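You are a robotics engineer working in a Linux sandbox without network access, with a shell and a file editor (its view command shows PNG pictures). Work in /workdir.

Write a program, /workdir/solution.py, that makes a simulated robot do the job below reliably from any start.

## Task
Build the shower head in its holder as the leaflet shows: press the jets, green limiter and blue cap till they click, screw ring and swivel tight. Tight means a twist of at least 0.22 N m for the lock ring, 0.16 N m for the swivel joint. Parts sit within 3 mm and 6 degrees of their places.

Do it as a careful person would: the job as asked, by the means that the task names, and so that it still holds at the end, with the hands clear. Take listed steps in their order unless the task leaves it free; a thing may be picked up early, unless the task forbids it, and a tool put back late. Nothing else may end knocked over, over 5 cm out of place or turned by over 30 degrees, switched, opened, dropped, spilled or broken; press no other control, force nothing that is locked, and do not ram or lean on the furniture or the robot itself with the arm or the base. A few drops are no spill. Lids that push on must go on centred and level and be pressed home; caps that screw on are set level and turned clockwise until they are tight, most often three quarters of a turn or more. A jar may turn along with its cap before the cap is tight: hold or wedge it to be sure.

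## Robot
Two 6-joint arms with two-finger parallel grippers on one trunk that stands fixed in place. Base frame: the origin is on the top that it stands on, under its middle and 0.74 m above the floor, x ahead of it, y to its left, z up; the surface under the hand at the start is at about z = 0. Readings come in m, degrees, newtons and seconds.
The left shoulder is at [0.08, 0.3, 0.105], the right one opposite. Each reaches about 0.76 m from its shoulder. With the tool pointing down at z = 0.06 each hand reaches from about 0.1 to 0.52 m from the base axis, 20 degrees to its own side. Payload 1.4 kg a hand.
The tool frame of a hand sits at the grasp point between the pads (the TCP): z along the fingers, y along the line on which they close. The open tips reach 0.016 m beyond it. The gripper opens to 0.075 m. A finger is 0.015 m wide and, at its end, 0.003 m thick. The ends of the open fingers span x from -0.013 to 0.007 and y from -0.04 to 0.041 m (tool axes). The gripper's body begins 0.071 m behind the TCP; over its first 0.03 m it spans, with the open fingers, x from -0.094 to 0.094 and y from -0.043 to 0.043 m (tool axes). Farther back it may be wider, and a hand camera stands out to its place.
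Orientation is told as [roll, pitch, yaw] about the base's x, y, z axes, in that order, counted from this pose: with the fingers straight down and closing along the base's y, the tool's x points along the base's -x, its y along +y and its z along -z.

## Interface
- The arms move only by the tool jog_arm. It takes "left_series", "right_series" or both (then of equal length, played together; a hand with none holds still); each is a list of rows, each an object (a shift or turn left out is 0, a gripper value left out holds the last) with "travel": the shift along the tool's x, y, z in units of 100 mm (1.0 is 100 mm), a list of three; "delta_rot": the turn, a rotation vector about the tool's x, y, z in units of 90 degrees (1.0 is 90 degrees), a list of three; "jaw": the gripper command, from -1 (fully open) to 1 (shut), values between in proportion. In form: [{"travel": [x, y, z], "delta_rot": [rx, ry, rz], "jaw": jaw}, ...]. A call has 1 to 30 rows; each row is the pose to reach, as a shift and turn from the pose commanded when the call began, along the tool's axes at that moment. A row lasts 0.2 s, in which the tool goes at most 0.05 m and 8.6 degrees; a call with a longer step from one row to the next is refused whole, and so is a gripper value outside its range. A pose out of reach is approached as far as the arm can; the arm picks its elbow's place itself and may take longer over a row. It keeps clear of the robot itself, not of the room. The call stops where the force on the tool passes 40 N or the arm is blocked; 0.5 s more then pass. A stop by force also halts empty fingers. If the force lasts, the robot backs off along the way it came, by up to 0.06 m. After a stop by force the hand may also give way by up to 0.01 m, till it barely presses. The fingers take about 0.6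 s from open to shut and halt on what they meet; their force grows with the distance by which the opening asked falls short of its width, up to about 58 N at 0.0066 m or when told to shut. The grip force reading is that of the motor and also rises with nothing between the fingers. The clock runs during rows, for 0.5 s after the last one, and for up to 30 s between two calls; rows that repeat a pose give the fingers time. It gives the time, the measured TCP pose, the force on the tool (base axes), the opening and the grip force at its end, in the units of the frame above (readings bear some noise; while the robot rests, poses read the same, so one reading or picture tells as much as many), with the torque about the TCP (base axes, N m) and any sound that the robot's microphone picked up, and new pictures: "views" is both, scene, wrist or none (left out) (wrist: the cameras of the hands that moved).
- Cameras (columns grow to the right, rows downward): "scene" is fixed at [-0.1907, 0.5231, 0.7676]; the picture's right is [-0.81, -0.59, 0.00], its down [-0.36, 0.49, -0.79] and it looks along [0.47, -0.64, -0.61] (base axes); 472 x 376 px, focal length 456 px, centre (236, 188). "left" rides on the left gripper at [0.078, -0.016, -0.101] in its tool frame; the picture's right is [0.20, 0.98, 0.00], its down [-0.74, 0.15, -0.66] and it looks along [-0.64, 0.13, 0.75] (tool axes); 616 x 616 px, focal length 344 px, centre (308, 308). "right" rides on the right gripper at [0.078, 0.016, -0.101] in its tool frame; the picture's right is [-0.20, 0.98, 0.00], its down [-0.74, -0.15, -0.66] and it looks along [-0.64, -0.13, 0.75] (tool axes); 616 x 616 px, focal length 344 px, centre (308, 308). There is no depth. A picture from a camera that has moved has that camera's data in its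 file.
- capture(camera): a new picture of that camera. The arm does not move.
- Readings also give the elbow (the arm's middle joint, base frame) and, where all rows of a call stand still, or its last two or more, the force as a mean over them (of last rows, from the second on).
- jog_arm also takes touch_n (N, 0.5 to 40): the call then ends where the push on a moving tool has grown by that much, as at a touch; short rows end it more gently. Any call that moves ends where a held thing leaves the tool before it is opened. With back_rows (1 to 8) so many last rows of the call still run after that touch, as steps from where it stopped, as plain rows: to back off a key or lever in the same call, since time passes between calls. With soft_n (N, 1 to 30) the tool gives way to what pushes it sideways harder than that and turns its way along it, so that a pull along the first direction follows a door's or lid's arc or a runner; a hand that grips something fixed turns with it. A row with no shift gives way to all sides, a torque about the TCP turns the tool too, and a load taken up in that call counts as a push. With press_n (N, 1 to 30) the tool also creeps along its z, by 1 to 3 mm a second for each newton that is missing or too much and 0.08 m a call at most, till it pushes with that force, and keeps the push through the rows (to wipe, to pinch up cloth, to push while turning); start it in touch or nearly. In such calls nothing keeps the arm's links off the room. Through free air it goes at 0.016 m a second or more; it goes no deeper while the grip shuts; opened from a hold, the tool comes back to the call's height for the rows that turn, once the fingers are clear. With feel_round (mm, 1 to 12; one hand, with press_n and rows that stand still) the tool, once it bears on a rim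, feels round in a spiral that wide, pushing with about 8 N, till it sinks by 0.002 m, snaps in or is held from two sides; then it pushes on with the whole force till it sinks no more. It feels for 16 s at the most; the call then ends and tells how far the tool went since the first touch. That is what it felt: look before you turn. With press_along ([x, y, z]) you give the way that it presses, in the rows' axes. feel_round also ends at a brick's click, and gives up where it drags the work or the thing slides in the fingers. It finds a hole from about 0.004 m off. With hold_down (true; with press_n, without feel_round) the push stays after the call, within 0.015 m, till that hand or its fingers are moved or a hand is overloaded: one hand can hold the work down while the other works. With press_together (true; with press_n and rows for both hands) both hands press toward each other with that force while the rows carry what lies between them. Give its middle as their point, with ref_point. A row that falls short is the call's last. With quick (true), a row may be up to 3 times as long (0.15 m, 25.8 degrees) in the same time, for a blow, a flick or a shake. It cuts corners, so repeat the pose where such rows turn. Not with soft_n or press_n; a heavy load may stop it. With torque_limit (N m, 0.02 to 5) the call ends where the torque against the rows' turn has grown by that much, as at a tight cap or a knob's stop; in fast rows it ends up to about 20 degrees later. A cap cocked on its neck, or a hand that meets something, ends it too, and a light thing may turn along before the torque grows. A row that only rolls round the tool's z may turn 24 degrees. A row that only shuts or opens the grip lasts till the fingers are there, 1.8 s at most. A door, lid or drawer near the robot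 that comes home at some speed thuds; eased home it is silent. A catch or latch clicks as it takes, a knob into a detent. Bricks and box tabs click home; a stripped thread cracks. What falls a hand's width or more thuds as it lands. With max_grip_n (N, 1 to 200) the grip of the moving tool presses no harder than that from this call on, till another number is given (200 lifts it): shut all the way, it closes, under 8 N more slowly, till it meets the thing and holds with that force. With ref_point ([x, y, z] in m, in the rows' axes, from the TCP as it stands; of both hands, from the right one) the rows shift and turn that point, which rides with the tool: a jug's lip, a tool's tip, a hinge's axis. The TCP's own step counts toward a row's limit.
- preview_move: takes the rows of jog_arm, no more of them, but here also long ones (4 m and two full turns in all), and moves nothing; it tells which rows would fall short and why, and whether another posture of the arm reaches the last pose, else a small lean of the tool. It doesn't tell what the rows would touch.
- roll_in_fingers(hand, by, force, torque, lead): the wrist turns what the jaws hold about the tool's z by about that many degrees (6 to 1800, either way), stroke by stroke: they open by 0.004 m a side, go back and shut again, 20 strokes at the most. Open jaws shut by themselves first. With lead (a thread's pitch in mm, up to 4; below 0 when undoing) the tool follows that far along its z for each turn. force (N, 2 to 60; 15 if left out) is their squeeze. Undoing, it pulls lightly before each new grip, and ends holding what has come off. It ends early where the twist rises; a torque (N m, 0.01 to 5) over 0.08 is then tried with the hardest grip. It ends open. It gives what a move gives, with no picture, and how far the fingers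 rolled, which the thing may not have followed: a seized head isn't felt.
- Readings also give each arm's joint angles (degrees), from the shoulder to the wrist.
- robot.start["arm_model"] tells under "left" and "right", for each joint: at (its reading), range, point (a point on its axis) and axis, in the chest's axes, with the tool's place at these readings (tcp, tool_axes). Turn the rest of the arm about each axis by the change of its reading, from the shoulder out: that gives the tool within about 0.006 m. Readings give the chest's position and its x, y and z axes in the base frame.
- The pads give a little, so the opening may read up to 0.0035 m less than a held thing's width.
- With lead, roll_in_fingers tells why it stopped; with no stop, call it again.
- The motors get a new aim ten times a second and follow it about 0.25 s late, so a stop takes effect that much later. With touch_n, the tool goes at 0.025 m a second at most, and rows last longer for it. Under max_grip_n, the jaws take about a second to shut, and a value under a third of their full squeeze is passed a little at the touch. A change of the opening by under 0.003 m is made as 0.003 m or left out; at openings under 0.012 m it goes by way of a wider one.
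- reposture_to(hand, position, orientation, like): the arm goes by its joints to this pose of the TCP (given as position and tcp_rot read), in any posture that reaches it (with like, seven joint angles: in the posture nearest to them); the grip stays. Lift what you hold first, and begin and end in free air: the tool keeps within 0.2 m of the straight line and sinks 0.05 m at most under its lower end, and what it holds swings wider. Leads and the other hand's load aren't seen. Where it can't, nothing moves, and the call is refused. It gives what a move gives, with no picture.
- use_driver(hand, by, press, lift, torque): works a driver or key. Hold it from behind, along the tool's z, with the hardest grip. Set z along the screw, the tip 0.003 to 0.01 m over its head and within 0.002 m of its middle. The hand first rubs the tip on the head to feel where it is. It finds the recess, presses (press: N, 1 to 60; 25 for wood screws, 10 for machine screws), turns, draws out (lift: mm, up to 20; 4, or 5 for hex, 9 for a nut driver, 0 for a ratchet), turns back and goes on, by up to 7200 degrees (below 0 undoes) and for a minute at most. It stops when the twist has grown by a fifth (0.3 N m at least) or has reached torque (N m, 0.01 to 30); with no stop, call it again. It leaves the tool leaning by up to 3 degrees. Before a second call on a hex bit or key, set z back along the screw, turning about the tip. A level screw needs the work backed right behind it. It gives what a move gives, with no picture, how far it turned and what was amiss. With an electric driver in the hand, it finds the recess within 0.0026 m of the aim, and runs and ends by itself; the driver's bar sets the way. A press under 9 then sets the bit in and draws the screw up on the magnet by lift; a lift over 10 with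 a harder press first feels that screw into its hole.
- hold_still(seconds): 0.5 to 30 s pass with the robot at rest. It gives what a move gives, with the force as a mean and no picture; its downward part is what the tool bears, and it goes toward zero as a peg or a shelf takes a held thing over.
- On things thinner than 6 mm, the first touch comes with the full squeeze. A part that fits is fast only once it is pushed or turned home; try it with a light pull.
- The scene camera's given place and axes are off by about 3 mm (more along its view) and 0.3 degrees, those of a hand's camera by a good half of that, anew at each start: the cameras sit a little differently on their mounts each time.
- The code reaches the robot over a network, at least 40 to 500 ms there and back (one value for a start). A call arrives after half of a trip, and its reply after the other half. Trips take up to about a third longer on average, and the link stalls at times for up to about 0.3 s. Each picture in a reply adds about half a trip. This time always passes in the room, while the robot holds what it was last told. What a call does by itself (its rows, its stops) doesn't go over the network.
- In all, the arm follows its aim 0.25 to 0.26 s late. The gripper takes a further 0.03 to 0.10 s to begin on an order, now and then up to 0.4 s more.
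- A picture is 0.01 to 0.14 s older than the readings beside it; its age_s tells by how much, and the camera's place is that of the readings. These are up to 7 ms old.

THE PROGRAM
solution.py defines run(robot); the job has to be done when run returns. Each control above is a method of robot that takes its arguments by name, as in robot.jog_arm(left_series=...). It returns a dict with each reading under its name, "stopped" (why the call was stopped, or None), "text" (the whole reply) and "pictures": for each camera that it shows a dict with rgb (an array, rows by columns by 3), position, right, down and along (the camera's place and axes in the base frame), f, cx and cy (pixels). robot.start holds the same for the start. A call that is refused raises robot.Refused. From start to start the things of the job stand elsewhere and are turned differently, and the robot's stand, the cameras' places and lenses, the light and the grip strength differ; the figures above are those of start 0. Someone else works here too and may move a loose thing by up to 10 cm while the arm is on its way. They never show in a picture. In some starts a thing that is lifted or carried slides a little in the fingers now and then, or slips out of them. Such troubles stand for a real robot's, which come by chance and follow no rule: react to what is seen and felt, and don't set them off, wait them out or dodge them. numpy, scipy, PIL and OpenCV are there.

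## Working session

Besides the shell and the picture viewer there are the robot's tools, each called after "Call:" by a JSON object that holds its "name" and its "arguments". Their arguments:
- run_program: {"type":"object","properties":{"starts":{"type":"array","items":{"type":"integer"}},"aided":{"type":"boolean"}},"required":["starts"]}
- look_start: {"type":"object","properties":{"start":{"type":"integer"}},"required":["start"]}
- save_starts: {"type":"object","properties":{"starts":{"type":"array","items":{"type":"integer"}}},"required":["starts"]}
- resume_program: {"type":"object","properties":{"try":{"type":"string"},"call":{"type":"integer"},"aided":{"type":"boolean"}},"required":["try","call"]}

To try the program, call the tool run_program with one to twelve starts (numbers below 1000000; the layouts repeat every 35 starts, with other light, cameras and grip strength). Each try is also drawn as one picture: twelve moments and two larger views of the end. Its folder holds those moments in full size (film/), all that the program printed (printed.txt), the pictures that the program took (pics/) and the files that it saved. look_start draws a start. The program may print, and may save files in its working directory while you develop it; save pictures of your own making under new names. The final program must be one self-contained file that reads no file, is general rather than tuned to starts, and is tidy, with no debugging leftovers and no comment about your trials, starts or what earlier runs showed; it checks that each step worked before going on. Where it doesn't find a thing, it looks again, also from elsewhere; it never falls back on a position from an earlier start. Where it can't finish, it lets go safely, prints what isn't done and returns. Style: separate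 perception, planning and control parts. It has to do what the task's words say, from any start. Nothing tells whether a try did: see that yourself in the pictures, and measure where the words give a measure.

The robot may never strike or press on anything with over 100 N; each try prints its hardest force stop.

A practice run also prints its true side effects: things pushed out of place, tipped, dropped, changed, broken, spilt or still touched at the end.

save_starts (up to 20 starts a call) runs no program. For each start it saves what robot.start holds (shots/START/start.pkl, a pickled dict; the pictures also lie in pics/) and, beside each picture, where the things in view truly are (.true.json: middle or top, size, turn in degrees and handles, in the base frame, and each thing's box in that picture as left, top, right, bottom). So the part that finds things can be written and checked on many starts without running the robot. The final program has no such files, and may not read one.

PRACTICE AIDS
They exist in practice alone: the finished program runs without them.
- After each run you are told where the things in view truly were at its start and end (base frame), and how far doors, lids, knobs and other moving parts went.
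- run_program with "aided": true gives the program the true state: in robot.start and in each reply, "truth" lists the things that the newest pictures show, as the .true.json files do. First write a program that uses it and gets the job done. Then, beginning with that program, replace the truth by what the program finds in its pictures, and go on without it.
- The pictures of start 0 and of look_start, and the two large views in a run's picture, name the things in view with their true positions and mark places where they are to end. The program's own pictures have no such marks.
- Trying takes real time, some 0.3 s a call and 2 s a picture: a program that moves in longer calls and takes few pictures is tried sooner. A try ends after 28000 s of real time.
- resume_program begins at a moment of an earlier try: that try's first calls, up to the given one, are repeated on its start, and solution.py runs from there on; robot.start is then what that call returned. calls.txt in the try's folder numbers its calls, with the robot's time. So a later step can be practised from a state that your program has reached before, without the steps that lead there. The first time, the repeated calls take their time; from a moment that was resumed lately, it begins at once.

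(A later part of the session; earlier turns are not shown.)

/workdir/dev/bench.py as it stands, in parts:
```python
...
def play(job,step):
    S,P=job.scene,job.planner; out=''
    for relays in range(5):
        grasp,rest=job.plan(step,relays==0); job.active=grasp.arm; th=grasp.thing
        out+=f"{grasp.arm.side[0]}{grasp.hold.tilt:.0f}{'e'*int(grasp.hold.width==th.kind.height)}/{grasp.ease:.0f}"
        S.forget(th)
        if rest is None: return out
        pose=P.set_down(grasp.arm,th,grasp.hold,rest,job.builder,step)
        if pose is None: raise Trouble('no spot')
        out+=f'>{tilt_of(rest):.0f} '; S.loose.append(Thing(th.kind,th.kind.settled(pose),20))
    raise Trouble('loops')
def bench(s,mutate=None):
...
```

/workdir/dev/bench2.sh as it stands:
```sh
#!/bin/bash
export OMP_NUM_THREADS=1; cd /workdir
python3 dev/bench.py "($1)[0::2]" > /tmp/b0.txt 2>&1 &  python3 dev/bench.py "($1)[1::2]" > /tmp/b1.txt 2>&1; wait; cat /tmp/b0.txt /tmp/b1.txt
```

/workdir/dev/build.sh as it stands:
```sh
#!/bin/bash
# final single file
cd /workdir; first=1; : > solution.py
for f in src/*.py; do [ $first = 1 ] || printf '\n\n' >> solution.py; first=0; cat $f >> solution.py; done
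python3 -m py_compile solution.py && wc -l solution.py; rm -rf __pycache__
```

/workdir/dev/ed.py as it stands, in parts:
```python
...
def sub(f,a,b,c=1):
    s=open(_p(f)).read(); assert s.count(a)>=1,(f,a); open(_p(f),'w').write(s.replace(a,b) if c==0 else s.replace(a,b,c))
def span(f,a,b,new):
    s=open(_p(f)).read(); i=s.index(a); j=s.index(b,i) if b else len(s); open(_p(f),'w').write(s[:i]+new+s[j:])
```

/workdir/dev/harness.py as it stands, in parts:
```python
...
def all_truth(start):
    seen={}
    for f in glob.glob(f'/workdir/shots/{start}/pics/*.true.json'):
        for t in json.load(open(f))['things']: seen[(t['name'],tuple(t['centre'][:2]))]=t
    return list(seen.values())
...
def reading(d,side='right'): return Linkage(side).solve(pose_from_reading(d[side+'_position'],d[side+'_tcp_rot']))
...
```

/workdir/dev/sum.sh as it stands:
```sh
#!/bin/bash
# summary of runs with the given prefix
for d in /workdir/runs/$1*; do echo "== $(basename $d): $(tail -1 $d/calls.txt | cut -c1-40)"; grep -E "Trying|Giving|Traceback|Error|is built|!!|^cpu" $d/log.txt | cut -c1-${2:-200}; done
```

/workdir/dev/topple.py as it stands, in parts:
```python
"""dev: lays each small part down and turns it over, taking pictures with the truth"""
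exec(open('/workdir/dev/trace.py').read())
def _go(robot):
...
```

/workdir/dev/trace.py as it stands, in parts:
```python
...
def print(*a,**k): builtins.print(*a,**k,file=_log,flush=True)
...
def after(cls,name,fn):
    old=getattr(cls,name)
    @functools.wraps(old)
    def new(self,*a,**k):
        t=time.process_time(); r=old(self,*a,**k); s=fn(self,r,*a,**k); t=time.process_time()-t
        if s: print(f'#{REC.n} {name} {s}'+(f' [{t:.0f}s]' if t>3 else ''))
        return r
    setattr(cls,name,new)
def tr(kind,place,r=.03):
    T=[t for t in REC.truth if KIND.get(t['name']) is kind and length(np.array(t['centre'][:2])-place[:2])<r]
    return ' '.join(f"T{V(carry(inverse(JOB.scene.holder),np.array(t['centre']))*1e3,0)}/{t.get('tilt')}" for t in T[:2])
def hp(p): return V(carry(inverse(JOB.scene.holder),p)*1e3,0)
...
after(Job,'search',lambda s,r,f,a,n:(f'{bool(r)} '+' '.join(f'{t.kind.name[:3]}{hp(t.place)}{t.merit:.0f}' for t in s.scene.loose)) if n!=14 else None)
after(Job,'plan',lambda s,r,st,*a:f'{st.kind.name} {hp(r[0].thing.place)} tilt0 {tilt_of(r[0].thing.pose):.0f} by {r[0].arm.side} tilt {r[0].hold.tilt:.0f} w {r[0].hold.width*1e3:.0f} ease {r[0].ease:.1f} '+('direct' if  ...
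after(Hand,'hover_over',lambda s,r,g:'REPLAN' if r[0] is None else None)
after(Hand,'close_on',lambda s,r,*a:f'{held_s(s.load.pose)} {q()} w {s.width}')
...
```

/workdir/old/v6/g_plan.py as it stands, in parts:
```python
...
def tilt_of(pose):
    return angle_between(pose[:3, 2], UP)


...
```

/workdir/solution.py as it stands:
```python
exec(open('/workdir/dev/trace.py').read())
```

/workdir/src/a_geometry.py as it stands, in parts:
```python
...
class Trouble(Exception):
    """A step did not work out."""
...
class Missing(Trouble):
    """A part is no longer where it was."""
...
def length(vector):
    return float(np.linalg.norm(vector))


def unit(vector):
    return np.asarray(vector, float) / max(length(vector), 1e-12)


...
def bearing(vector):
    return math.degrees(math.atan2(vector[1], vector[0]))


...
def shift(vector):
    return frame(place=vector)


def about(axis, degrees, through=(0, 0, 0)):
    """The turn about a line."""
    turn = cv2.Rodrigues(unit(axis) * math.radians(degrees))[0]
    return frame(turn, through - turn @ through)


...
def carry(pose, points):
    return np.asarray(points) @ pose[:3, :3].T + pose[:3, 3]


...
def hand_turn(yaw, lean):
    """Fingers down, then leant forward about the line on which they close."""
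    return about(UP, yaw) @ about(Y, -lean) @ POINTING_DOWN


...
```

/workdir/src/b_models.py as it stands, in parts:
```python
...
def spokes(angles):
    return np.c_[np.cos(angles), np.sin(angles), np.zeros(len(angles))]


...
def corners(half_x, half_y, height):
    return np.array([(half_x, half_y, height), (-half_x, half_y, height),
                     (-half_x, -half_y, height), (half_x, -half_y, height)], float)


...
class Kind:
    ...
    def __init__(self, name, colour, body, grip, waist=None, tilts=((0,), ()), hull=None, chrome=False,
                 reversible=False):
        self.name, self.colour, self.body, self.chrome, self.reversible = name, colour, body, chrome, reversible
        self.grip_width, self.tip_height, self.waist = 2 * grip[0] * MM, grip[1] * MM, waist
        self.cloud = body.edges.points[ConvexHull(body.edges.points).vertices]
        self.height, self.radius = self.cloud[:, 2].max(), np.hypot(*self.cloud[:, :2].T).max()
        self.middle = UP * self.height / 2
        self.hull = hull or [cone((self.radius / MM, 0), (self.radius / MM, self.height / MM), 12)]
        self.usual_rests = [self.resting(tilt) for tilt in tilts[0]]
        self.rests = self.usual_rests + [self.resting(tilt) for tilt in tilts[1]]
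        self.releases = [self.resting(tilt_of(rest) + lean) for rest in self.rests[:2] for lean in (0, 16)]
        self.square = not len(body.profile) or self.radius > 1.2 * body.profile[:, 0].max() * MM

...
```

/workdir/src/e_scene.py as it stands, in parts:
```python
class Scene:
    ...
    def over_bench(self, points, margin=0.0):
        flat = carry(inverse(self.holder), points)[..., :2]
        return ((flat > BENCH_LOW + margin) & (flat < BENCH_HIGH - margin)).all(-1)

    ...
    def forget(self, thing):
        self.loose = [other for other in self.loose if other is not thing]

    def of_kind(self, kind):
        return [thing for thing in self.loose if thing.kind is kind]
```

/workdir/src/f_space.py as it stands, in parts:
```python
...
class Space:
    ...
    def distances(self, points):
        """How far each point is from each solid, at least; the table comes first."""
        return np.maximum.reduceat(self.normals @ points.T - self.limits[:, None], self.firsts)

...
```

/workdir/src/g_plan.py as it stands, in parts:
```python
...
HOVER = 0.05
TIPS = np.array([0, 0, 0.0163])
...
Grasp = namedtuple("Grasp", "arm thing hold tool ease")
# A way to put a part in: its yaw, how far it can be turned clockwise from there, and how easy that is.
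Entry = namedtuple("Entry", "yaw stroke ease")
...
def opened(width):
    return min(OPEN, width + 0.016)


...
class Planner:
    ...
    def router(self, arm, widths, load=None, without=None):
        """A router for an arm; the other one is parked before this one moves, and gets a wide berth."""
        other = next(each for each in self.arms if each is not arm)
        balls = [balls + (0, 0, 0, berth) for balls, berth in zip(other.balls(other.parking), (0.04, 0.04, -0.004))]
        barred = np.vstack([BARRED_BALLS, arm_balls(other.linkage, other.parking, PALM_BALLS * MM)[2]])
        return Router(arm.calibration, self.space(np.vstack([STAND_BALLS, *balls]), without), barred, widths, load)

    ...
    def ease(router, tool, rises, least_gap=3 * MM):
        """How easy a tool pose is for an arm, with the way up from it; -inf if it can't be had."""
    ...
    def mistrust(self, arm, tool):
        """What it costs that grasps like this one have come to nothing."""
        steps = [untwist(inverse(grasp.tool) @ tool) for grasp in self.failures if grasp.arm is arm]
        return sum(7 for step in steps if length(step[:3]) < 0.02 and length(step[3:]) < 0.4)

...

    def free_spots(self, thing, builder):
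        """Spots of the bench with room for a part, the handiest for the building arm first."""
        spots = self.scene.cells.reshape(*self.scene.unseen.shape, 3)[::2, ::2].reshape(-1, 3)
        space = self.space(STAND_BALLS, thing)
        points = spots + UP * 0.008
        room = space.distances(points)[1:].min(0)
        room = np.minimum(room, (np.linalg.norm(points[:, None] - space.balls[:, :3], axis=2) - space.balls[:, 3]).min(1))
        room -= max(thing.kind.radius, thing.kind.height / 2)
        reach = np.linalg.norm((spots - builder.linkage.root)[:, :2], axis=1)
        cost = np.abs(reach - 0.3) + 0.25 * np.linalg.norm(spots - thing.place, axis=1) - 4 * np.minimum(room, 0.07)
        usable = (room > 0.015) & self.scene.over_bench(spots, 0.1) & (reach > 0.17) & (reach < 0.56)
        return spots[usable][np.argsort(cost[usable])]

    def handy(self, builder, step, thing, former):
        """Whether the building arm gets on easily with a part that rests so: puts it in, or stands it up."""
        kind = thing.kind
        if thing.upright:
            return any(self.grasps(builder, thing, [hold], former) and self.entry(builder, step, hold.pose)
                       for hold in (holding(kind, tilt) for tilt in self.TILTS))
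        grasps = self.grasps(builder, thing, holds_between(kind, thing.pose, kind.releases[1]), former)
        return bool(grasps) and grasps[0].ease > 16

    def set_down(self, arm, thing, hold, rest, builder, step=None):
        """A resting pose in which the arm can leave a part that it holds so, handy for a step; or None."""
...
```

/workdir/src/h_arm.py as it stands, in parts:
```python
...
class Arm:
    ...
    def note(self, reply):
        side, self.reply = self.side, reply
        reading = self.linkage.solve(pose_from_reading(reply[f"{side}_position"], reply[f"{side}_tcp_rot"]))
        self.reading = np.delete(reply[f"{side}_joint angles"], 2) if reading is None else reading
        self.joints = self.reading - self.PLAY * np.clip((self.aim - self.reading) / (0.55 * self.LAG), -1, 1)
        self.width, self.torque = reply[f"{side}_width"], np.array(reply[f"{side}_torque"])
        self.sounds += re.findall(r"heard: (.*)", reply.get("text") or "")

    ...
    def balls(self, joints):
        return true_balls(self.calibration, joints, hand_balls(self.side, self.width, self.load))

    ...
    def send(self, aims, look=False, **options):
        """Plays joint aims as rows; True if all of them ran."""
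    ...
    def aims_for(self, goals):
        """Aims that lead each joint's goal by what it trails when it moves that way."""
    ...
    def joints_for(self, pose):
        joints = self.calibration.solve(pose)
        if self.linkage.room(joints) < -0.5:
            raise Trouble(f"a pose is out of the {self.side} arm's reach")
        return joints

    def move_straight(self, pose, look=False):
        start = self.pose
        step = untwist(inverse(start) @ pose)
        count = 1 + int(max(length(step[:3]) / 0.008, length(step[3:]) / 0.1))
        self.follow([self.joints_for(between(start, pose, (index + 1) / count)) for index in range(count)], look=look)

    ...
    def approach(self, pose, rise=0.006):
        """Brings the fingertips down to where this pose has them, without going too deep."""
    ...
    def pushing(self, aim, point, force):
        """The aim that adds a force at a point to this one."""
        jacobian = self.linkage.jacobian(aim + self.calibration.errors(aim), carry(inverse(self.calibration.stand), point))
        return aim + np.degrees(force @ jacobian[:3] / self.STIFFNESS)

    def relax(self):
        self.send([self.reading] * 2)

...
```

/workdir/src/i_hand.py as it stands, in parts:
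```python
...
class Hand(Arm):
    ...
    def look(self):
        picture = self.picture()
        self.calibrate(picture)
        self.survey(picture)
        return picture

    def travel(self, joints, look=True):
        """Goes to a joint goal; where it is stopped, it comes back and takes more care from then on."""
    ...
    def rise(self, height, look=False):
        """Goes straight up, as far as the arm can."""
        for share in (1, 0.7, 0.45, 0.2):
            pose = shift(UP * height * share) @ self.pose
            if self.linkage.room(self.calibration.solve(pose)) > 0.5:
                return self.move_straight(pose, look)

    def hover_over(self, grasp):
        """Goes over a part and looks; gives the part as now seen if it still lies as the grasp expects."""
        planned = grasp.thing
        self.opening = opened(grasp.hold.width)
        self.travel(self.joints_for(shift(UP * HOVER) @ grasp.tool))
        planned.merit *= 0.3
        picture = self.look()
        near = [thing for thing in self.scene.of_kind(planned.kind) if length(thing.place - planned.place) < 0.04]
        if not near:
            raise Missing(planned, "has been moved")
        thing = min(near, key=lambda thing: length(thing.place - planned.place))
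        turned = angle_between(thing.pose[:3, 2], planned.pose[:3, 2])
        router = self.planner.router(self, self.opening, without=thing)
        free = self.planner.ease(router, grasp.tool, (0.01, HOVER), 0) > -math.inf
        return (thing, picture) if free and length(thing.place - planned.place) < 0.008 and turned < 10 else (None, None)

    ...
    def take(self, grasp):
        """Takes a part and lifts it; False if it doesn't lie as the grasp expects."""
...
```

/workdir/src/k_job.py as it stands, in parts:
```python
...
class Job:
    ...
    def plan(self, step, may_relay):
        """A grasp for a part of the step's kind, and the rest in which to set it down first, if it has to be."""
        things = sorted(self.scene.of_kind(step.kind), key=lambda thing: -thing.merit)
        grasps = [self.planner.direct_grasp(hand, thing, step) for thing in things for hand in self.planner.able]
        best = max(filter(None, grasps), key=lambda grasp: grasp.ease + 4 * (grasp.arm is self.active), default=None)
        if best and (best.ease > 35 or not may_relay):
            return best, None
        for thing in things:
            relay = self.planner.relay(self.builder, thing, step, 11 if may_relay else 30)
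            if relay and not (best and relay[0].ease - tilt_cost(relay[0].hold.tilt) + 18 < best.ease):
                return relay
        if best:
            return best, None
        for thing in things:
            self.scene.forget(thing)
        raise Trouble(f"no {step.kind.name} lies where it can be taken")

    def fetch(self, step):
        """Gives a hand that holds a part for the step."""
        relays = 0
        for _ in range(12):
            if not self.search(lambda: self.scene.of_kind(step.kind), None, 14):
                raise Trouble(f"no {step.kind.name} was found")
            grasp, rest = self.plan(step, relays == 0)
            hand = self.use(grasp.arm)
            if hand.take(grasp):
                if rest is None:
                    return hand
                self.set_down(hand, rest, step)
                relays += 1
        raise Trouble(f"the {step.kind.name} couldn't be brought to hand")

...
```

Call:
{"name": "run_program", "arguments": {"starts": [20,22,26,27,28,29,30,31,32,12], "aided": true}}

```text
start 20: the program ran to its end; ended at 1083 s after 446 calls; force stops 0; side effects: none; picture: runs/041_start20/film.png
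truly, at the start (base frame, m): water spreader middle [0.339, -0.09, 0.007], turned -86.0 degrees; back shell middle [0.358, -0.673, 0.024], turned -84.0 degrees; grit filter middle [0.355, -0.205, 0.011], turned -66.0 degrees; jet insert middle [0.158, -0.277, 0.01], turned -52.0 degrees; jet insert middle [0.133, -0.077, 0.01], turned -60.0 degrees; jet insert middle [0.378, -0.301, 0.01], turned 32.0 degrees; jet insert middle [0.319, 0.053, 0.01], turned 41.0 degrees; lock ring middle [0.304, -0.197, 0.006], turned 179.0 degrees; flow limiter middle [0.302, -0.523, 0.008], turned -94.0 degrees; swivel joint middle [0.121, -0.432, 0.016], turned 135.0 degrees; dust cap middle [0.133, -0.141, 0.009], turned 160.0 degrees; leaflet middle [0.524, -0.36, 0.133], turned -91.0 degrees; shower face plate middle [0.26, -0.308, 0.053], turned -90.0 degrees
truly, at the end (base frame, m): water spreader middle [0.26, -0.309, 0.041], turned -134.0 degrees; back shell middle [0.26, -0.308, 0.044], turned -91.0 degrees; grit filter middle [0.26, -0.309, 0.137], turned -81.0 degrees; jet insert middle [0.293, -0.343, 0.023], turned 56.0 degrees; jet insert middle [0.294, -0.275, 0.023], turned -124.0 degrees; jet insert middle [0.226, -0.274, 0.023], turned 119.0 degrees; jet insert middle [0.225, -0.342, 0.023], turned 166.0 degrees; lock ring middle [0.26, -0.308, 0.074], turned 131.0 degrees; swivel joint middle [0.26, -0.308, 0.111], turned -162.0 degrees; dust cap middle [0.26, -0.308, 0.142], turned 113.0 degrees

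start 22: the program ran to its end; ended at 1245 s after 485 calls; force stops 0; side effects: none; picture: runs/041_start22/film.png
truly, at the start (base frame, m): water spreader middle [0.298, 0.085, 0.007], turned -3.0 degrees; back shell middle [0.356, -0.454, 0.024], turned -69.0 degrees; grit filter middle [0.357, -0.088, 0.011], turned -87.0 degrees; jet insert middle [0.135, -0.251, 0.01], turned 163.0 degrees; jet insert middle [0.218, -0.393, 0.01], turned -101.0 degrees; jet insert middle [0.266, -0.094, 0.01], turned 3.0 degrees; jet insert middle [0.174, -0.145, 0.01], turned 151.0 degrees; flow limiter middle [0.414, -0.157, 0.008], turned -43.0 degrees; swivel joint middle [0.213, -0.568, 0.016], turned -15.0 degrees; dust cap middle [0.474, 0.048, 0.009], turned -39.0 degrees; shower face plate middle [0.31, -0.258, 0.053], turned -90.0 degrees; leaflet middle [0.57, -0.208, 0.133], turned -88.0 degrees
truly, at the end (base frame, m): back shell middle [0.31, -0.258, 0.044], turned -1.0 degrees; lock ring middle [0.31, -0.258, 0.074], turned -167.0 degrees; swivel joint middle [0.31, -0.258, 0.111], turned -107.0 degrees; dust cap middle [0.31, -0.258, 0.142], turned -61.0 degrees

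start 26: the program ran to its end; ended at 977 s after 426 calls; force stops 0; side effects: none; picture: runs/041_start26/film.png
truly, at the start (base frame, m): water spreader middle [0.172, -0.019, 0.007], turned 134.0 degrees; back shell middle [0.471, -0.357, 0.024], turned -13.0 degrees; grit filter middle [0.378, 0.013, 0.011], turned -157.0 degrees; jet insert middle [0.432, 0.047, 0.01], turned -16.0 degrees; jet insert middle [0.326, 0.243, 0.01], turned 33.0 degrees; jet insert middle [0.211, -0.132, 0.01], turned 112.0 degrees; jet insert middle [0.212, 0.126, 0.01], turned 71.0 degrees; lock ring middle [0.233, -0.221, 0.006], turned -122.0 degrees; flow limiter middle [0.263, -0.502, 0.008], turned 0.0 degrees; swivel joint middle [0.294, -0.335, 0.016], turned -79.0 degrees; dust cap middle [0.325, 0.172, 0.009], turned 31.0 degrees; shower face plate middle [0.36, -0.108, 0.053], turned -90.0 degrees; leaflet middle [0.587, -0.011, 0.133], turned -87.0 degrees
truly, at the end (base frame, m): water spreader middle [0.36, -0.108, 0.041], turned 81.0 degrees; back shell middle [0.36, -0.109, 0.044], turned -1.0 degrees; grit filter middle [0.36, -0.108, 0.137], turned -176.0 degrees; jet insert middle [0.325, -0.142, 0.023], turned -14.0 degrees; jet insert middle [0.393, -0.143, 0.023], turned -140.0 degrees; jet insert middle [0.394, -0.075, 0.023], turned 93.0 degrees; lock ring middle [0.36, -0.108, 0.074], turned -67.0 degrees; swivel joint middle [0.36, -0.108, 0.111], turned -78.0 degrees; dust cap middle [0.36, -0.108, 0.142], turned 2.0 degrees

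start 27: the program ran to its end; ended at 988 s after 456 calls; force stops 0; side effects: none; picture: runs/041_start27/film.png
truly, at the start (base frame, m): water spreader middle [0.399, 0.087, 0.007], turned 8.0 degrees; back shell middle [0.453, -0.33, 0.024], turned 79.0 degrees; grit filter middle [0.256, 0.24, 0.011], turned -107.0 degrees; jet insert middle [0.446, 0.3, 0.01], turned 128.0 degrees; jet insert middle [0.33, 0.239, 0.01], turned 26.0 degrees; jet insert middle [0.211, -0.191, 0.01], turned 147.0 degrees; jet insert middle [0.156, -0.209, 0.01], turned 62.0 degrees; lock ring middle [0.155, -0.03, 0.006], turned -40.0 degrees; flow limiter middle [0.444, -0.065, 0.008], turned 6.0 degrees; swivel joint middle [0.426, -0.165, 0.016], turned 104.0 degrees; dust cap middle [0.216, 0.133, 0.009], turned -35.0 degrees; shower face plate middle [0.31, -0.058, 0.053], turned -90.0 degrees; leaflet middle [0.59, 0.032, 0.133], turned -91.0 degrees
truly, at the end (base frame, m): back shell middle [0.31, -0.058, 0.044], turned 89.0 degrees; lock ring middle [0.31, -0.058, 0.074], turned -13.0 degrees; swivel joint middle [0.31, -0.058, 0.111], turned -48.0 degrees; dust cap middle [0.31, -0.058, 0.142], turned -47.0 degrees

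start 28: the program ran to its end; ended at 1032 s after 456 calls; force stops 0; side effects: none; picture: runs/041_start28/film.png
truly, at the start (base frame, m): water spreader middle [0.498, 0.118, 0.007], turned 94.0 degrees; back shell middle [0.324, -0.341, 0.024], turned 83.0 degrees; grit filter middle [0.318, 0.098, 0.011], turned -14.0 degrees; jet insert middle [0.434, -0.091, 0.01], turned -140.0 degrees; jet insert middle [0.208, -0.034, 0.01], turned -73.0 degrees; flow limiter middle [0.427, -0.177, 0.008], turned 53.0 degrees; swivel joint middle [0.204, -0.284, 0.016], turned 19.0 degrees; dust cap middle [0.248, 0.162, 0.009], turned 142.0 degrees; shower face plate middle [0.31, -0.158, 0.053], turned -90.0 degrees; leaflet middle [0.592, -0.2, 0.133], turned -89.0 degrees
truly, at the end (base frame, m): water spreader middle [0.31, -0.158, 0.041], turned -3.0 degrees; back shell middle [0.31, -0.159, 0.044], turned 89.0 degrees; grit filter middle [0.31, -0.159, 0.137], turned -54.0 degrees; jet insert middle [0.276, -0.124, 0.023], turned 61.0 degrees; jet insert middle [0.275, -0.192, 0.023], turned 52.0 degrees; jet insert middle [0.343, -0.193, 0.023], turned -123.0 degrees; jet insert middle [0.344, -0.125, 0.023], turned -104.0 degrees; lock ring middle [0.31, -0.158, 0.074], turned 22.0 degrees; flow limiter middle [0.31, -0.158, 0.096], turned 70.0 degrees; swivel joint middle [0.31, -0.158, 0.111], turned -108.0 degrees; dust cap middle [0.31, -0.158, 0.142], turned 102.0 degrees

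start 29: the program ran to its end; ended at 978 s after 398 calls; force stops 0; side effects: none; picture: runs/041_start29/film.png
truly, at the start (base frame, m): water spreader middle [0.509, 0.012, 0.007], turned 50.0 degrees; back shell middle [0.193, -0.489, 0.024], turned -68.0 degrees; grit filter middle [0.381, 0.085, 0.011], turned 145.0 degrees; jet insert middle [0.491, -0.219, 0.01], turned -25.0 degrees; jet insert middle [0.319, -0.033, 0.01], turned 29.0 degrees; jet insert middle [0.187, -0.137, 0.01], turned -113.0 degrees; jet insert middle [0.418, -0.019, 0.01], turned -109.0 degrees; lock ring middle [0.205, -0.016, 0.006], turned -128.0 degrees; flow limiter middle [0.246, -0.245, 0.008], turned 5.0 degrees; swivel joint middle [0.175, -0.214, 0.016], turned -102.0 degrees; dust cap middle [0.27, 0.071, 0.009], turned -51.0 degrees; shower face plate middle [0.36, -0.208, 0.053], turned -90.0 degrees; leaflet middle [0.641, -0.308, 0.133], turned -86.0 degrees
truly, at the end (base frame, m): water spreader middle [0.36, -0.208, 0.041], turned 39.0 degrees; back shell middle [0.36, -0.209, 0.044], turned -1.0 degrees; grit filter middle [0.36, -0.209, 0.137], turned 119.0 degrees; jet insert middle [0.326, -0.242, 0.023], turned -20.0 degrees; jet insert middle [0.326, -0.174, 0.023], turned 70.0 degrees; jet insert middle [0.394, -0.175, 0.023], turned -143.0 degrees; jet insert middle [0.393, -0.243, 0.023], turned 154.0 degrees; lock ring middle [0.36, -0.208, 0.074], turned -122.0 degrees; flow limiter middle [0.36, -0.208, 0.096], turned 14.0 degrees; swivel joint middle [0.36, -0.208, 0.111], turned -60.0 degrees; dust cap middle [0.36, -0.208, 0.142], turned -90.0 degrees

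start 30: the program ran to its end; ended at 1076 s after 450 calls; force stops 0; side effects: none; picture: runs/041_start30/film.png
truly, at the start (base frame, m): water spreader middle [0.536, 0.295, 0.007], turned 30.0 degrees; back shell middle [0.438, -0.251, 0.024], turned -86.0 degrees; grit filter middle [0.134, 0.041, 0.011], turned -138.0 degrees; jet insert middle [0.186, -0.004, 0.01], turned 64.0 degrees; jet insert middle [0.349, 0.146, 0.01], turned -167.0 degrees; jet insert middle [0.433, 0.125, 0.01], turned 47.0 degrees; jet insert middle [0.405, 0.262, 0.01], turned -147.0 degrees; lock ring middle [0.232, -0.294, 0.006], turned -26.0 degrees; flow limiter middle [0.263, -0.163, 0.008], turned 43.0 degrees; swivel joint middle [0.467, -0.073, 0.016], turned -10.0 degrees; dust cap middle [0.204, 0.376, 0.009], turned -143.0 degrees; shower face plate middle [0.36, -0.008, 0.053], turned -90.0 degrees; leaflet middle [0.618, -0.047, 0.133], turned -91.0 degrees
truly, at the end (base frame, m): back shell middle [0.359, -0.008, 0.044], turned -91.0 degrees; lock ring middle [0.36, -0.008, 0.074], turned 84.0 degrees; swivel joint middle [0.36, -0.008, 0.111], turned -90.0 degrees; dust cap middle [0.36, -0.008, 0.142], turned 117.0 degrees

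start 31: the program ran to its end; ended at 1019 s after 436 calls; force stops 0; side effects: none; picture: runs/041_start31/film.png
truly, at the start (base frame, m): water spreader middle [0.347, 0.126, 0.007], turned 54.0 degrees; back shell middle [0.495, -0.391, 0.024], turned -160.0 degrees; grit filter middle [0.343, 0.025, 0.011], turned 161.0 degrees; jet insert middle [0.236, 0.112, 0.01], turned -117.0 degrees; jet insert middle [0.466, -0.052, 0.01], turned -88.0 degrees; jet insert middle [0.296, 0.216, 0.01], turned 60.0 degrees; jet insert middle [0.107, 0.108, 0.01], turned 54.0 degrees; lock ring middle [0.456, 0.029, 0.006], turned -41.0 degrees; swivel joint middle [0.26, -0.33, 0.016], turned 27.0 degrees; dust cap middle [0.541, 0.201, 0.009], turned -47.0 degrees; shower face plate middle [0.36, -0.108, 0.053], turned -90.0 degrees; leaflet middle [0.612, -0.084, 0.133], turned -87.0 degrees
truly, at the end (base frame, m): back shell middle [0.36, -0.109, 0.044], turned -91.0 degrees; grit filter middle [0.361, -0.108, 0.137], turned 143.0 degrees; lock ring middle [0.36, -0.108, 0.074], turned 9.0 degrees; swivel joint middle [0.36, -0.108, 0.111], turned -95.0 degrees; dust cap middle [0.36, -0.108, 0.142], turned -145.0 degrees

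start 32: the program ran to its end; ended at 1121 s after 462 calls; force stops 0; side effects: none; picture: runs/041_start32/film.png
truly, at the start (base frame, m): water spreader middle [0.135, -0.087, 0.007], turned 129.0 degrees; back shell middle [0.458, -0.472, 0.024], turned -107.0 degrees; jet insert middle [0.343, 0.18, 0.01], turned -59.0 degrees; jet insert middle [0.403, 0.162, 0.01], turned 72.0 degrees; dust cap middle [0.458, 0.164, 0.009], turned -79.0 degrees; shower face plate middle [0.36, -0.108, 0.053], turned -90.0 degrees; leaflet middle [0.613, -0.15, 0.133], turned -87.0 degrees
truly, at the end (base frame, m): back shell middle [0.36, -0.109, 0.044], turned -91.0 degrees; lock ring middle [0.36, -0.108, 0.074], turned -25.0 degrees; swivel joint middle [0.36, -0.108, 0.111], turned -65.0 degrees; dust cap middle [0.36, -0.108, 0.142], turned -180.0 degrees

start 12: the program ran to its end; ended at 1011 s after 432 calls; force stops 0; side effects: none; picture: runs/041_start12/film.png
truly, at the start (base frame, m): water spreader middle [0.34, 0.061, 0.007], turned -85.0 degrees; back shell middle [0.436, -0.424, 0.024], turned -92.0 degrees; grit filter middle [0.297, -0.032, 0.011], turned 97.0 degrees; jet insert middle [0.159, -0.078, 0.01], turned 38.0 degrees; jet insert middle [0.254, -0.111, 0.01], turned 62.0 degrees; jet insert middle [0.491, -0.234, 0.01], turned 117.0 degrees; jet insert middle [0.304, 0.174, 0.01], turned 69.0 degrees; lock ring middle [0.211, -0.418, 0.006], turned -14.0 degrees; flow limiter middle [0.483, -0.165, 0.008], turned -18.0 degrees; swivel joint middle [0.193, -0.199, 0.016], turned 51.0 degrees; dust cap middle [0.478, -0.059, 0.009], turned 56.0 degrees; shower face plate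 middle [0.36, -0.208, 0.053], turned -90.0 degrees; leaflet middle [0.644, -0.104, 0.133], turned -92.0 degrees
truly, at the end (base frame, m): water spreader middle [0.36, -0.209, 0.041], turned -115.0 degrees; back shell middle [0.36, -0.209, 0.044], turned -91.0 degrees; jet insert middle [0.394, -0.243, 0.023], turned 177.0 degrees; lock ring middle [0.36, -0.208, 0.074], turned 89.0 degrees; swivel joint middle [0.36, -0.208, 0.111], turned -99.0 degrees; dust cap middle [0.36, -0.208, 0.142], turned 43.0 degrees
```

```bash
cd /workdir; dev/sum.sh 041 170 | uniq -c | cut -c5-
```

```text
  1 == 041_start12: 432 1011.0 s jog_arm
  1       #156 !! stopped in row 5 (right hand): the held thing left the tool; the commanded pose is now the measured one
  1 Trying again: the lock ring slipped out of the fingers.
  1 Trying again: the limiter has been moved.
  1 The shower head is built.
  1 cpu 73
  1 == 041_start20: 446 1082.9 s jog_arm
  1 Trying again: the shell isn't where it was seen.
  1 The shower head is built.
  1 cpu 97
  1 == 041_start22: 485 1244.8 s jog_arm
  1 Trying again: the swivel isn't where it was seen.
  1 Trying again: the swivel has been moved.
  1 The shower head is built.
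  1 cpu 90
  1 == 041_start26: 426 977.1 s jog_arm
  1 The shower head is built.
  1 cpu 78
  1 == 041_start27: 456 987.5 s jog_arm
  1 Trying again: the swivel has been moved.
  1 The shower head is built.
  1 cpu 71
  1 == 041_start28: 456 1032.4 s jog_arm
  1 Trying again: the jet has been moved.
  1       #149 !! stopped in row 7 (right hand): the held thing left the tool; the commanded pose is now the measured one
  1 Trying again: the spreader slipped out of the fingers.
  1 Trying again: the filter can't be put in as it is held.
  1 The shower head is built.
  1 cpu 102
  1 == 041_start29: 398 978.1 s jog_arm
  1 The shower head is built.
  1 cpu 67
  1 == 041_start30: 450 1075.8 s jog_arm
  1 Trying again: the cap doesn't go in.
  1 The shower head is built.
  1 cpu 74
  1 == 041_start31: 436 1018.8 s jog_arm
  1 The shower head is built.
  1 cpu 74
  1 == 041_start32: 462 1120.9 s jog_arm
  1 Trying again: the jet has been moved.
  1       #299 !! stopped in row 4 (right hand): the held thing left the tool; the commanded pose is now the measured one
  1 Trying again: the swivel slipped out of the fingers.
  1 The shower head is built.
  1 cpu 91
```

```bash
cd /workdir; dev/build.sh; for r in 034_start13 038_start13 038_start17 041_start12 041_start28 041_start32; do echo "== $r"; grep -B4 -A4 "left the tool" runs/$r/log.txt | grep -v sight_mark | cut -c1-210; done
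```

```text
2313 solution.py
== 034_start13
#19 get_bearings left views 5 off (0.1 0.3 0.3 2.4 -1.4 -0.9) loose 10
#20 search True loc(-101 -147 6)39 jet(62 132 10)36 jet(-183 85 9)33 jet(-146 26 10)24 she(57 -175 24)28 fil(120 19 10)15 swi(-149 -49 16)36 lim(-98 -323 8)10 jet(-2 285 10)22 spr(170 288 6)39 cap(-85 375 9)39
#20 plan jet (-183 85 9) tilt0 0 by right tilt 0 ease 52.5 direct [4s]
#33 close_on (-0.4 -0.0 29.0) ax(0.1 0.0) q0.84/72 w 0.0203
      #34 !! stopped in row 6 (right hand): the held thing left the tool; the commanded pose is now the measured one
Trying again: the jet slipped out of the fingers.
#36 search True loc(-101 -147 6)39 jet(62 132 10)36 she(57 -175 24)28 fil(120 19 10)15 swi(-149 -49 16)36 lim(-98 -323 8)10 spr(170 288 6)39 cap(-85 375 9)39 jet(-147 26 10)39 jet(-180 96 10)14 jet(-2 289 10)23
#36 plan jet (-180 96 10) tilt0 0 by right tilt 0 ease 52.5 direct [4s]
Trying again: the jet wasn't gripped as planned.
== 038_start13
#266 in_place lock ring True fast True h -0.9 q0.87/60 T(5 4 74)/0
#266 plan limiter (-99 -323 8) tilt0 0 by right tilt 10 w 17 ease 51.3 direct
#271 close_on (3.3 -0.0 26.5) ax(-9.6 0.0) q0.85/69 w 0.016
#272   load (2.8 -0.0 26.1) ax(-9.8 0.1) d(-0.5 -0.0 -0.4) 0.2deg q0.90/43 0.90 w 0.016
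      #273 !! heard: thud | stopped in row 13 (right hand): the held thing left the tool; the commanded pose is now the measured one
Trying again: the limiter slipped out of the fingers.
--
#339 put_down (40 -190 0) now swi(41 -189 27)39/0 T(52 -185 27)/0
#339 plan swivel (41 -189 27) tilt0 0 by right tilt 10 w 30 ease 55.4 direct
#347 close_on (8.5 -0.0 55.5) ax(-9.9 0.0) q0.50/186 w 0.029
#348   load (8.0 0.2 55.3) ax(-9.8 0.0) d(-0.5 0.2 -0.2) 0.1deg q0.51/135 0.51 w 0.029
      #349 !! stopped in row 4 (right hand): the held thing left the tool; the commanded pose is now the measured one
Trying again: the swivel slipped out of the fingers.
== 038_start17
#278   load (-11.9 0.1 12.9) ax(57.3 0.1) d(0.2 -0.0 0.0) 1.9deg q0.49/172 0.50 w 0.0311
#282 put_down (37 -190 17) now swi(10 -197 16)35/92 T(11 -198 16)/93
#282 plan swivel (10 -197 16) tilt0 92 by right tilt -54 w 30 ease 27.2 relay to 0
#288 close_on (-38.5 -0.0 41.7) ax(46.4 0.0) q0.69/166 w 0.027
      #289 !! stopped in row 8 (right hand): the held thing left the tool; the commanded pose is now the measured one
Trying again: the swivel slipped out of the fingers.
#291 search True fil(79 289 11)17 cap(97 149 8)50 swi(-10 -212 16)17
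#291 plan swivel (-10 -212 16) tilt0 92 by right tilt -54 w 30 ease 27.3 relay to 0
#297 close_on (-38.2 -0.0 42.8) ax(46.1 0.0) q0.62/166 w 0.0269
--
#299   load (-40.8 -0.2 41.3) ax(47.5 0.8) d(-0.9 0.0 0.7) 0.8deg q0.60/98 0.63 w 0.0269
#303 put_down (10 -190 0) now swi(8 -188 27)31/0 T(9 -188 27)/0
#303 plan swivel (8 -188 27) tilt0 0 by right tilt 20 w 30 ease 54.8 direct
#309 close_on (14.9 0.0 54.9) ax(-19.3 -0.0) q0.51/195 w 0.0288
      #310 !! stopped in row 7 (right hand): the held thing left the tool; the commanded pose is now the measured one
Trying again: the swivel slipped out of the fingers.
#312 search True fil(79 289 11)17 cap(97 149 8)50 swi(-52 -168 16)16
#312 plan swivel (-52 -168 16) tilt0 92 by right tilt -54 w 30 ease 24.9 relay to 0
#317 close_on (-38.7 -0.0 41.8) ax(46.6 0.0) q0.63/168 w 0.027
== 041_start12
#147 in_place shell True fast True h 1.0 q0.77/237 T(-7 3 44)/0
#147 plan lock ring (-148 -209 6) tilt0 0 by right tilt 10 w 36 ease 50.8 direct
#154 close_on (1.6 -0.0 21.0) ax(-9.6 0.0) q0.67/135 w 0.0341
#155   load (1.3 -0.1 20.9) ax(-9.3 0.0) d(-0.3 -0.1 -0.0) 0.3deg q0.72/98 0.80 w 0.0341
      #156 !! stopped in row 5 (right hand): the held thing left the tool; the commanded pose is now the measured one
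Trying again: the lock ring slipped out of the fingers.
== 041_start28
#140 put_down (-140 200 0) now spr(-139 201 7)100/0 T(-137 208 7)/0
#140 plan spreader (-139 201 7) tilt0 0 by right tilt 10 w 32 ease 41.3 direct
#147 close_on (2.8 0.0 22.7) ax(-9.7 -0.0) q0.65/185 w 0.0286
#148   load (1.8 0.2 22.4) ax(-9.7 -0.2) d(-1.0 0.2 -0.3) 0.2deg q0.51/163 0.49 w 0.0286
      #149 !! stopped in row 7 (right hand): the held thing left the tool; the commanded pose is now the measured one
Trying again: the spreader slipped out of the fingers.
== 041_start32
#288 put_down (-20 -280 0) now swi(-11 -283 27)10/0 T(-17 -287 27)/0
#288 plan swivel (-11 -283 27) tilt0 0 by right tilt 20 w 30 ease 55.1 direct
#297 close_on (16.0 -0.0 54.5) ax(-19.0 0.0) q0.50/194 w 0.0291
#298   load (16.0 -0.1 53.5) ax(-18.9 0.4) d(0.0 -0.1 -0.9) 0.4deg q0.55/148 0.53 w 0.0291
      #299 !! stopped in row 4 (right hand): the held thing left the tool; the commanded pose is now the measured one
Trying again: the swivel slipped out of the fingers.
```

Call:
{"name": "run_program", "arguments": {"starts": [103]}}

```text
start 103: the program ran to its end; ended at 1062 s after 495 calls; force stops 0; side effects: none; picture: runs/042_start103/film.png
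truly, at the start (base frame, m): water spreader middle [0.436, 0.256, 0.007], turned 3.0 degrees; back shell middle [0.413, -0.299, 0.024], turned 62.0 degrees; grit filter middle [0.193, 0.058, 0.011], turned 167.0 degrees; jet insert middle [0.25, -0.021, 0.01], turned 5.0 degrees; jet insert middle [0.372, 0.162, 0.01], turned -159.0 degrees; jet insert middle [0.404, 0.384, 0.01], turned 20.0 degrees; jet insert middle [0.279, 0.237, 0.01], turned 111.0 degrees; lock ring middle [0.16, -0.017, 0.006], turned -158.0 degrees; flow limiter middle [0.218, -0.196, 0.008], turned 109.0 degrees; swivel joint middle [0.235, -0.105, 0.016], turned -88.0 degrees; dust cap middle [0.302, 0.35, 0.009], turned 107.0 degrees; shower face plate middle [0.36, -0.008, 0.053], turned -90.0 degrees; leaflet middle [0.638, 0.006, 0.133], turned -91.0 degrees
truly, at the end (base frame, m): back shell middle [0.359, -0.008, 0.044], turned 89.0 degrees; lock ring middle [0.36, -0.008, 0.074], turned -145.0 degrees; swivel joint middle [0.36, -0.008, 0.111], turned -36.0 degrees; dust cap middle [0.36, -0.008, 0.142], turned 45.0 degrees
Trying again: the jet slipped out of the fingers.
Trying again: the jet has been moved.
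Trying again: the jet has been moved.
The shower head is built.
```

```bash
cd /workdir; cat > /tmp/e1.py <<'EOF'
exec(open('/workdir/dev/ed.py').read())
sub('g_plan','''# A way to put a part in:''','''# A way to drag a part: the pose of the tool with its shut fingertips on the part's top, and the shift to give it.
Haul = namedtuple("Haul", "arm thing tool way ease")
# A way to put a part in:''')
span('g_plan','    def free_spots(self','    def handy(self','''    def room_at(self, spots, thing):
        """How much room a part would have around it at these spots of the bench."""
        space, points = self.space(STAND_BALLS, thing), spots + UP * 0.008
        to_stand = (np.linalg.norm(points[:, None] - space.balls[:, :3], axis=2) - space.balls[:, 3]).min(1)
        return np.minimum(space.distances(points)[1:].min(0), to_stand) - thing.kind.spread

    def free_spots(self, thing, builder):
        """Spots of the bench with room for a part, the handiest for the building arm first."""
        spots = self.scene.cells.reshape(*self.scene.unseen.shape, 3)[::2, ::2].reshape(-1, 3)
        room, reach = self.room_at(spots, thing), np.linalg.norm((spots - builder.linkage.root)[:, :2], axis=1)
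        cost = np.abs(reach - 0.3) + 0.25 * np.linalg.norm(spots - thing.place, axis=1) - 4 * np.minimum(room, 0.07)
        usable = (room > 0.015) & self.scene.over_bench(spots, 0.1) & (reach > 0.17) & (reach < 0.56)
        return spots[usable][np.argsort(cost[usable])]

''')
sub('b_models','''        self.middle = UP * self.height / 2
''','''        self.middle, self.spread = UP * self.height / 2, max(self.radius, self.height / 2)
''')
s=open('/workdir/src/g_plan.py').read()
s+='''
    # ---- dragging

    def clear_ways(self, thing):
        """Straight shifts that bring a part to a roomier spot or better within reach, the best first."""
        ways = spokes(np.arange(24) * math.tau / 24)[:, None] * np.arange(0, 0.16, 0.01)[:, None]
        spots = thing.place * (1, 1, 0) + ways
        room = self.room_at(spots.reshape(-1, 3), thing).reshape(ways.shape[:2])
        clear = np.logical_and.accumulate(room > min(room[0, 0] - 1 * MM, 8 * MM), axis=1)
        strain = np.min([np.abs(np.linalg.norm(spots - arm.linkage.root, axis=2) - 0.38) for arm in self.able], axis=0)
        worth = 0.5 * np.minimum(room, 0.05) - np.maximum(strain, 0.17) - 0.1 * np.linalg.norm(ways, axis=2)
        gains = np.where(clear & self.scene.over_bench(spots, 0.05), worth - worth[0, 0], 0)
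        return [ways[index, gains[index].argmax()] for index in np.argsort(-gains.max(1)) if gains[index].max() > 0.004]

    def haul(self, thing):
        """The best way to drag a part that no hand can take, or None."""
        kind, routers = thing.kind, {arm: self.router(arm, 0.0, without=thing) for arm in self.able}
        top = thing.place * (1, 1, 0) + UP * carry(thing.pose, kind.cloud)[:, 2].max()
        for way in self.clear_ways(thing)[:8]:
            point = top - unit(way) * kind.grip_width / 4 * (thing.upright and kind.radius < kind.height)
            found = []
            for arm, yaw, lean, roll in itertools.product(routers, (0, -25, 25), range(0, 71, 5), (90, -90, 0)):
                turn = hand_turn(bearing(point - arm.linkage.root) + yaw, lean) @ about(UP, roll)
                tips = carry(turn, corners(6, 2.8, TIPS[2] / MM) * MM)
                tool = shift(point - tips[tips[:, 2] < tips[:, 2].min() + 1 * MM].mean(0)) @ turn
                eases = (self.ease(routers[arm], shift(way * share) @ tool, (0.01, 0.03)) for share in (0, 1, 0.5))
                eases = list(itertools.takewhile(lambda ease: ease > -math.inf, eases))
                if len(eases) == 3:
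                    found.append(Haul(arm, thing, tool, way, min(eases) - lean / 6 - self.mistrust(arm, tool)))
            if found:
                return max(found, key=lambda haul: haul.ease)
        return None
'''
open('/workdir/src/g_plan.py','w').write(s)
sub('h_arm','''        self.reading = np.delete(reply[f"{side}_joint angles"], 2) if reading is None else reading
''','''        stretched = reading is None or reading[2] < 45
        self.reading = np.delete(reply[f"{side}_joint angles"], 2) if stretched else reading
''')
s=open('/workdir/src/i_hand.py').read()
s+='''
    def drag(self, haul):
        """Presses the shut fingertips on a part's top and draws it along the bench."""
        planned, self.opening = haul.thing, 0.0
        self.travel(self.joints_for(shift(UP * 0.03) @ haul.tool))
        thing, _ = self.look_again_at(planned)
        if length(thing.place - planned.place) > 0.012:
            return
        self.planner.failures.append(haul)
        tool = shift((thing.place - planned.place) * (1, 1, 0)) @ haul.tool
        self.move_straight(shift(UP * 0.012) @ tool)
        self.approach(shift(UP * 3 * MM) @ tool)
        path = [shift(haul.way * share - UP * 2 * MM) @ tool for share in np.r_[0, 0, 0:1:20j]]
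        aims = self.aims_for([self.joints_for(pose) for pose in path])
        self.send([self.pushing(aim, carry(pose, TIPS), -3 * UP) for aim, pose in zip(aims, path)])
        thing.pose, thing.merit = shift(haul.way) @ thing.pose, 1.0
        self.relax()
        self.rise(HOVER)
        self.scene.unseen[:] = True
        self.look()
'''
open('/workdir/src/i_hand.py','w').write(s)
span('i_hand','    def hover_over(self','        turned = angle_between','''    def look_again_at(self, planned):
        """Gives a part as it is seen now, and the picture."""
        planned.merit *= 0.3
        picture = self.look()
        near = [thing for thing in self.scene.of_kind(planned.kind) if length(thing.place - planned.place) < 0.04]
        if not near:
            raise Missing(planned, "has been moved")
        return min(near, key=lambda thing: length(thing.place - planned.place)), picture

    def hover_over(self, grasp):
        """Goes over a part and looks; gives the part as now seen if it still lies as the grasp expects."""
        planned, self.opening = grasp.thing, opened(grasp.hold.width)
        self.travel(self.joints_for(shift(UP * HOVER) @ grasp.tool))
        thing, picture = self.look_again_at(planned)
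''')
sub('k_job','''        if best:
            return best, None
        for thing in things:
            self.scene.forget(thing)
        raise Trouble(f"no {step.kind.name} lies where it can be taken")
''','''        return best, None

    def drag_nearer(self, kind):
        for thing in sorted(self.scene.of_kind(kind), key=lambda thing: -thing.merit):
            haul = self.planner.haul(thing)
            if haul:
                return self.use(haul.arm).drag(haul)
            self.scene.forget(thing)
        raise Trouble(f"no {kind.name} lies where it can be taken")
''')
sub('k_job','''            hand = self.use(grasp.arm)
            if hand.take(grasp):
                if rest is None:
                    return hand
                self.set_down(hand, rest, step)''','''            if grasp is None:
                self.drag_nearer(step.kind)
            elif self.use(grasp.arm).take(grasp):
                if rest is None:
                    return grasp.arm
                self.set_down(grasp.arm, rest, step)''')
sub('/workdir/dev/bench.py','''        grasp,rest=job.plan(step,relays==0); job.active''','''        grasp,rest=job.plan(step,relays==0)
        if grasp is None:
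            th=S.of_kind(step.kind)[0]; h=P.haul(th)
            if not h: raise Trouble('no haul')
            out+=f'H{h.arm.side[0]}{180-tilt_of(h.tool):.0f}/{h.ease:.0f}{(h.way[:2]*1e3).round()} '; th.pose=shift(h.way)@th.pose; continue
        job.active''')
sub('/workdir/dev/trace.py',"lambda s,r,st,*a:f'{st.kind.name} {hp","lambda s,r,st,*a:r[0] and f'{st.kind.name} {hp")
sub('/workdir/dev/trace.py',"after(Hand,'hover_over'","""after(Planner,'haul',lambda s,r,t:r and f'{t.kind.name} {hp(t.place)} by {r.arm.side} lean {180-tilt_of(r.tool):.0f} ease {r.ease:.0f} way {hp(t.place+r.way)}')
after(Hand,'drag',lambda s,r,h:' '.join(f'{t.kind.name[:3]}{hp(t.place)}{t.merit:.0f}/{tilt_of(t.pose):.0f} {tr(t.kind,t.place,.15)}' for t in s.scene.of_kind(h.thing.kind)))
after(Hand,'hover_over'""")
EOF
python3 /tmp/e1.py; time dev/bench2.sh '11,34'; python3 - <<'EOF'
exec(open('/workdir/dev/harness.py').read())
for t in all_truth(34): print(t['name'],t['centre'][:2],[round(length(np.array(t['centre'][:2])-(.06,y)),3) for y in (-.3,.3)])
EOF
```

```text
11 l30/41 | r30/43 | r8/25>0 r45/30 | Hl50/11[-21.  77.] l45/21 | l0/25>0 l38/28 | FAIL | Hr55/11[-145.  -39.] r45/26 | r16/24>0 r45/35 | l-72/24>16 l45/33 | r0/26>0 r45/31 | r8/24>0 r45/29 
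     shell (67 -229) no haul
34 l0/45 | l-10/39 | r0/25>0 r38/30 | l16/24>0 l-10/37 | l0/25>0 l30/34 | l56/23>0 l30/35 | Hr70/0[-130.  -75.] r38/26 | l30/38 | r-54/25>0 l30/43 | l30/37 | l30/35
water spreader [0.221, 0.089] [0.421, 0.265]
back shell [0.685, 0.094] [0.739, 0.658]
grit filter [0.259, -0.118] [0.27, 0.463]
jet insert [0.391, 0.135] [0.547, 0.37]
jet insert [0.384, -0.107] [0.377, 0.52]
jet insert [0.335, 0.123] [0.505, 0.327]
jet insert [0.397, 0.003] [0.453, 0.449]
lock ring [0.735, -0.034] [0.726, 0.753]
flow limiter [0.62, 0.185] [0.741, 0.572]
swivel joint [0.513, -0.127] [0.485, 0.623]
dust cap [0.156, -0.078] [0.242, 0.39]
shower face plate [0.508, 0.06] [0.575, 0.508]
leaflet [0.591, 0.316] [0.813, 0.531]
real	0m37.876s
user	1m12.593s
sys	0m0.244s
```

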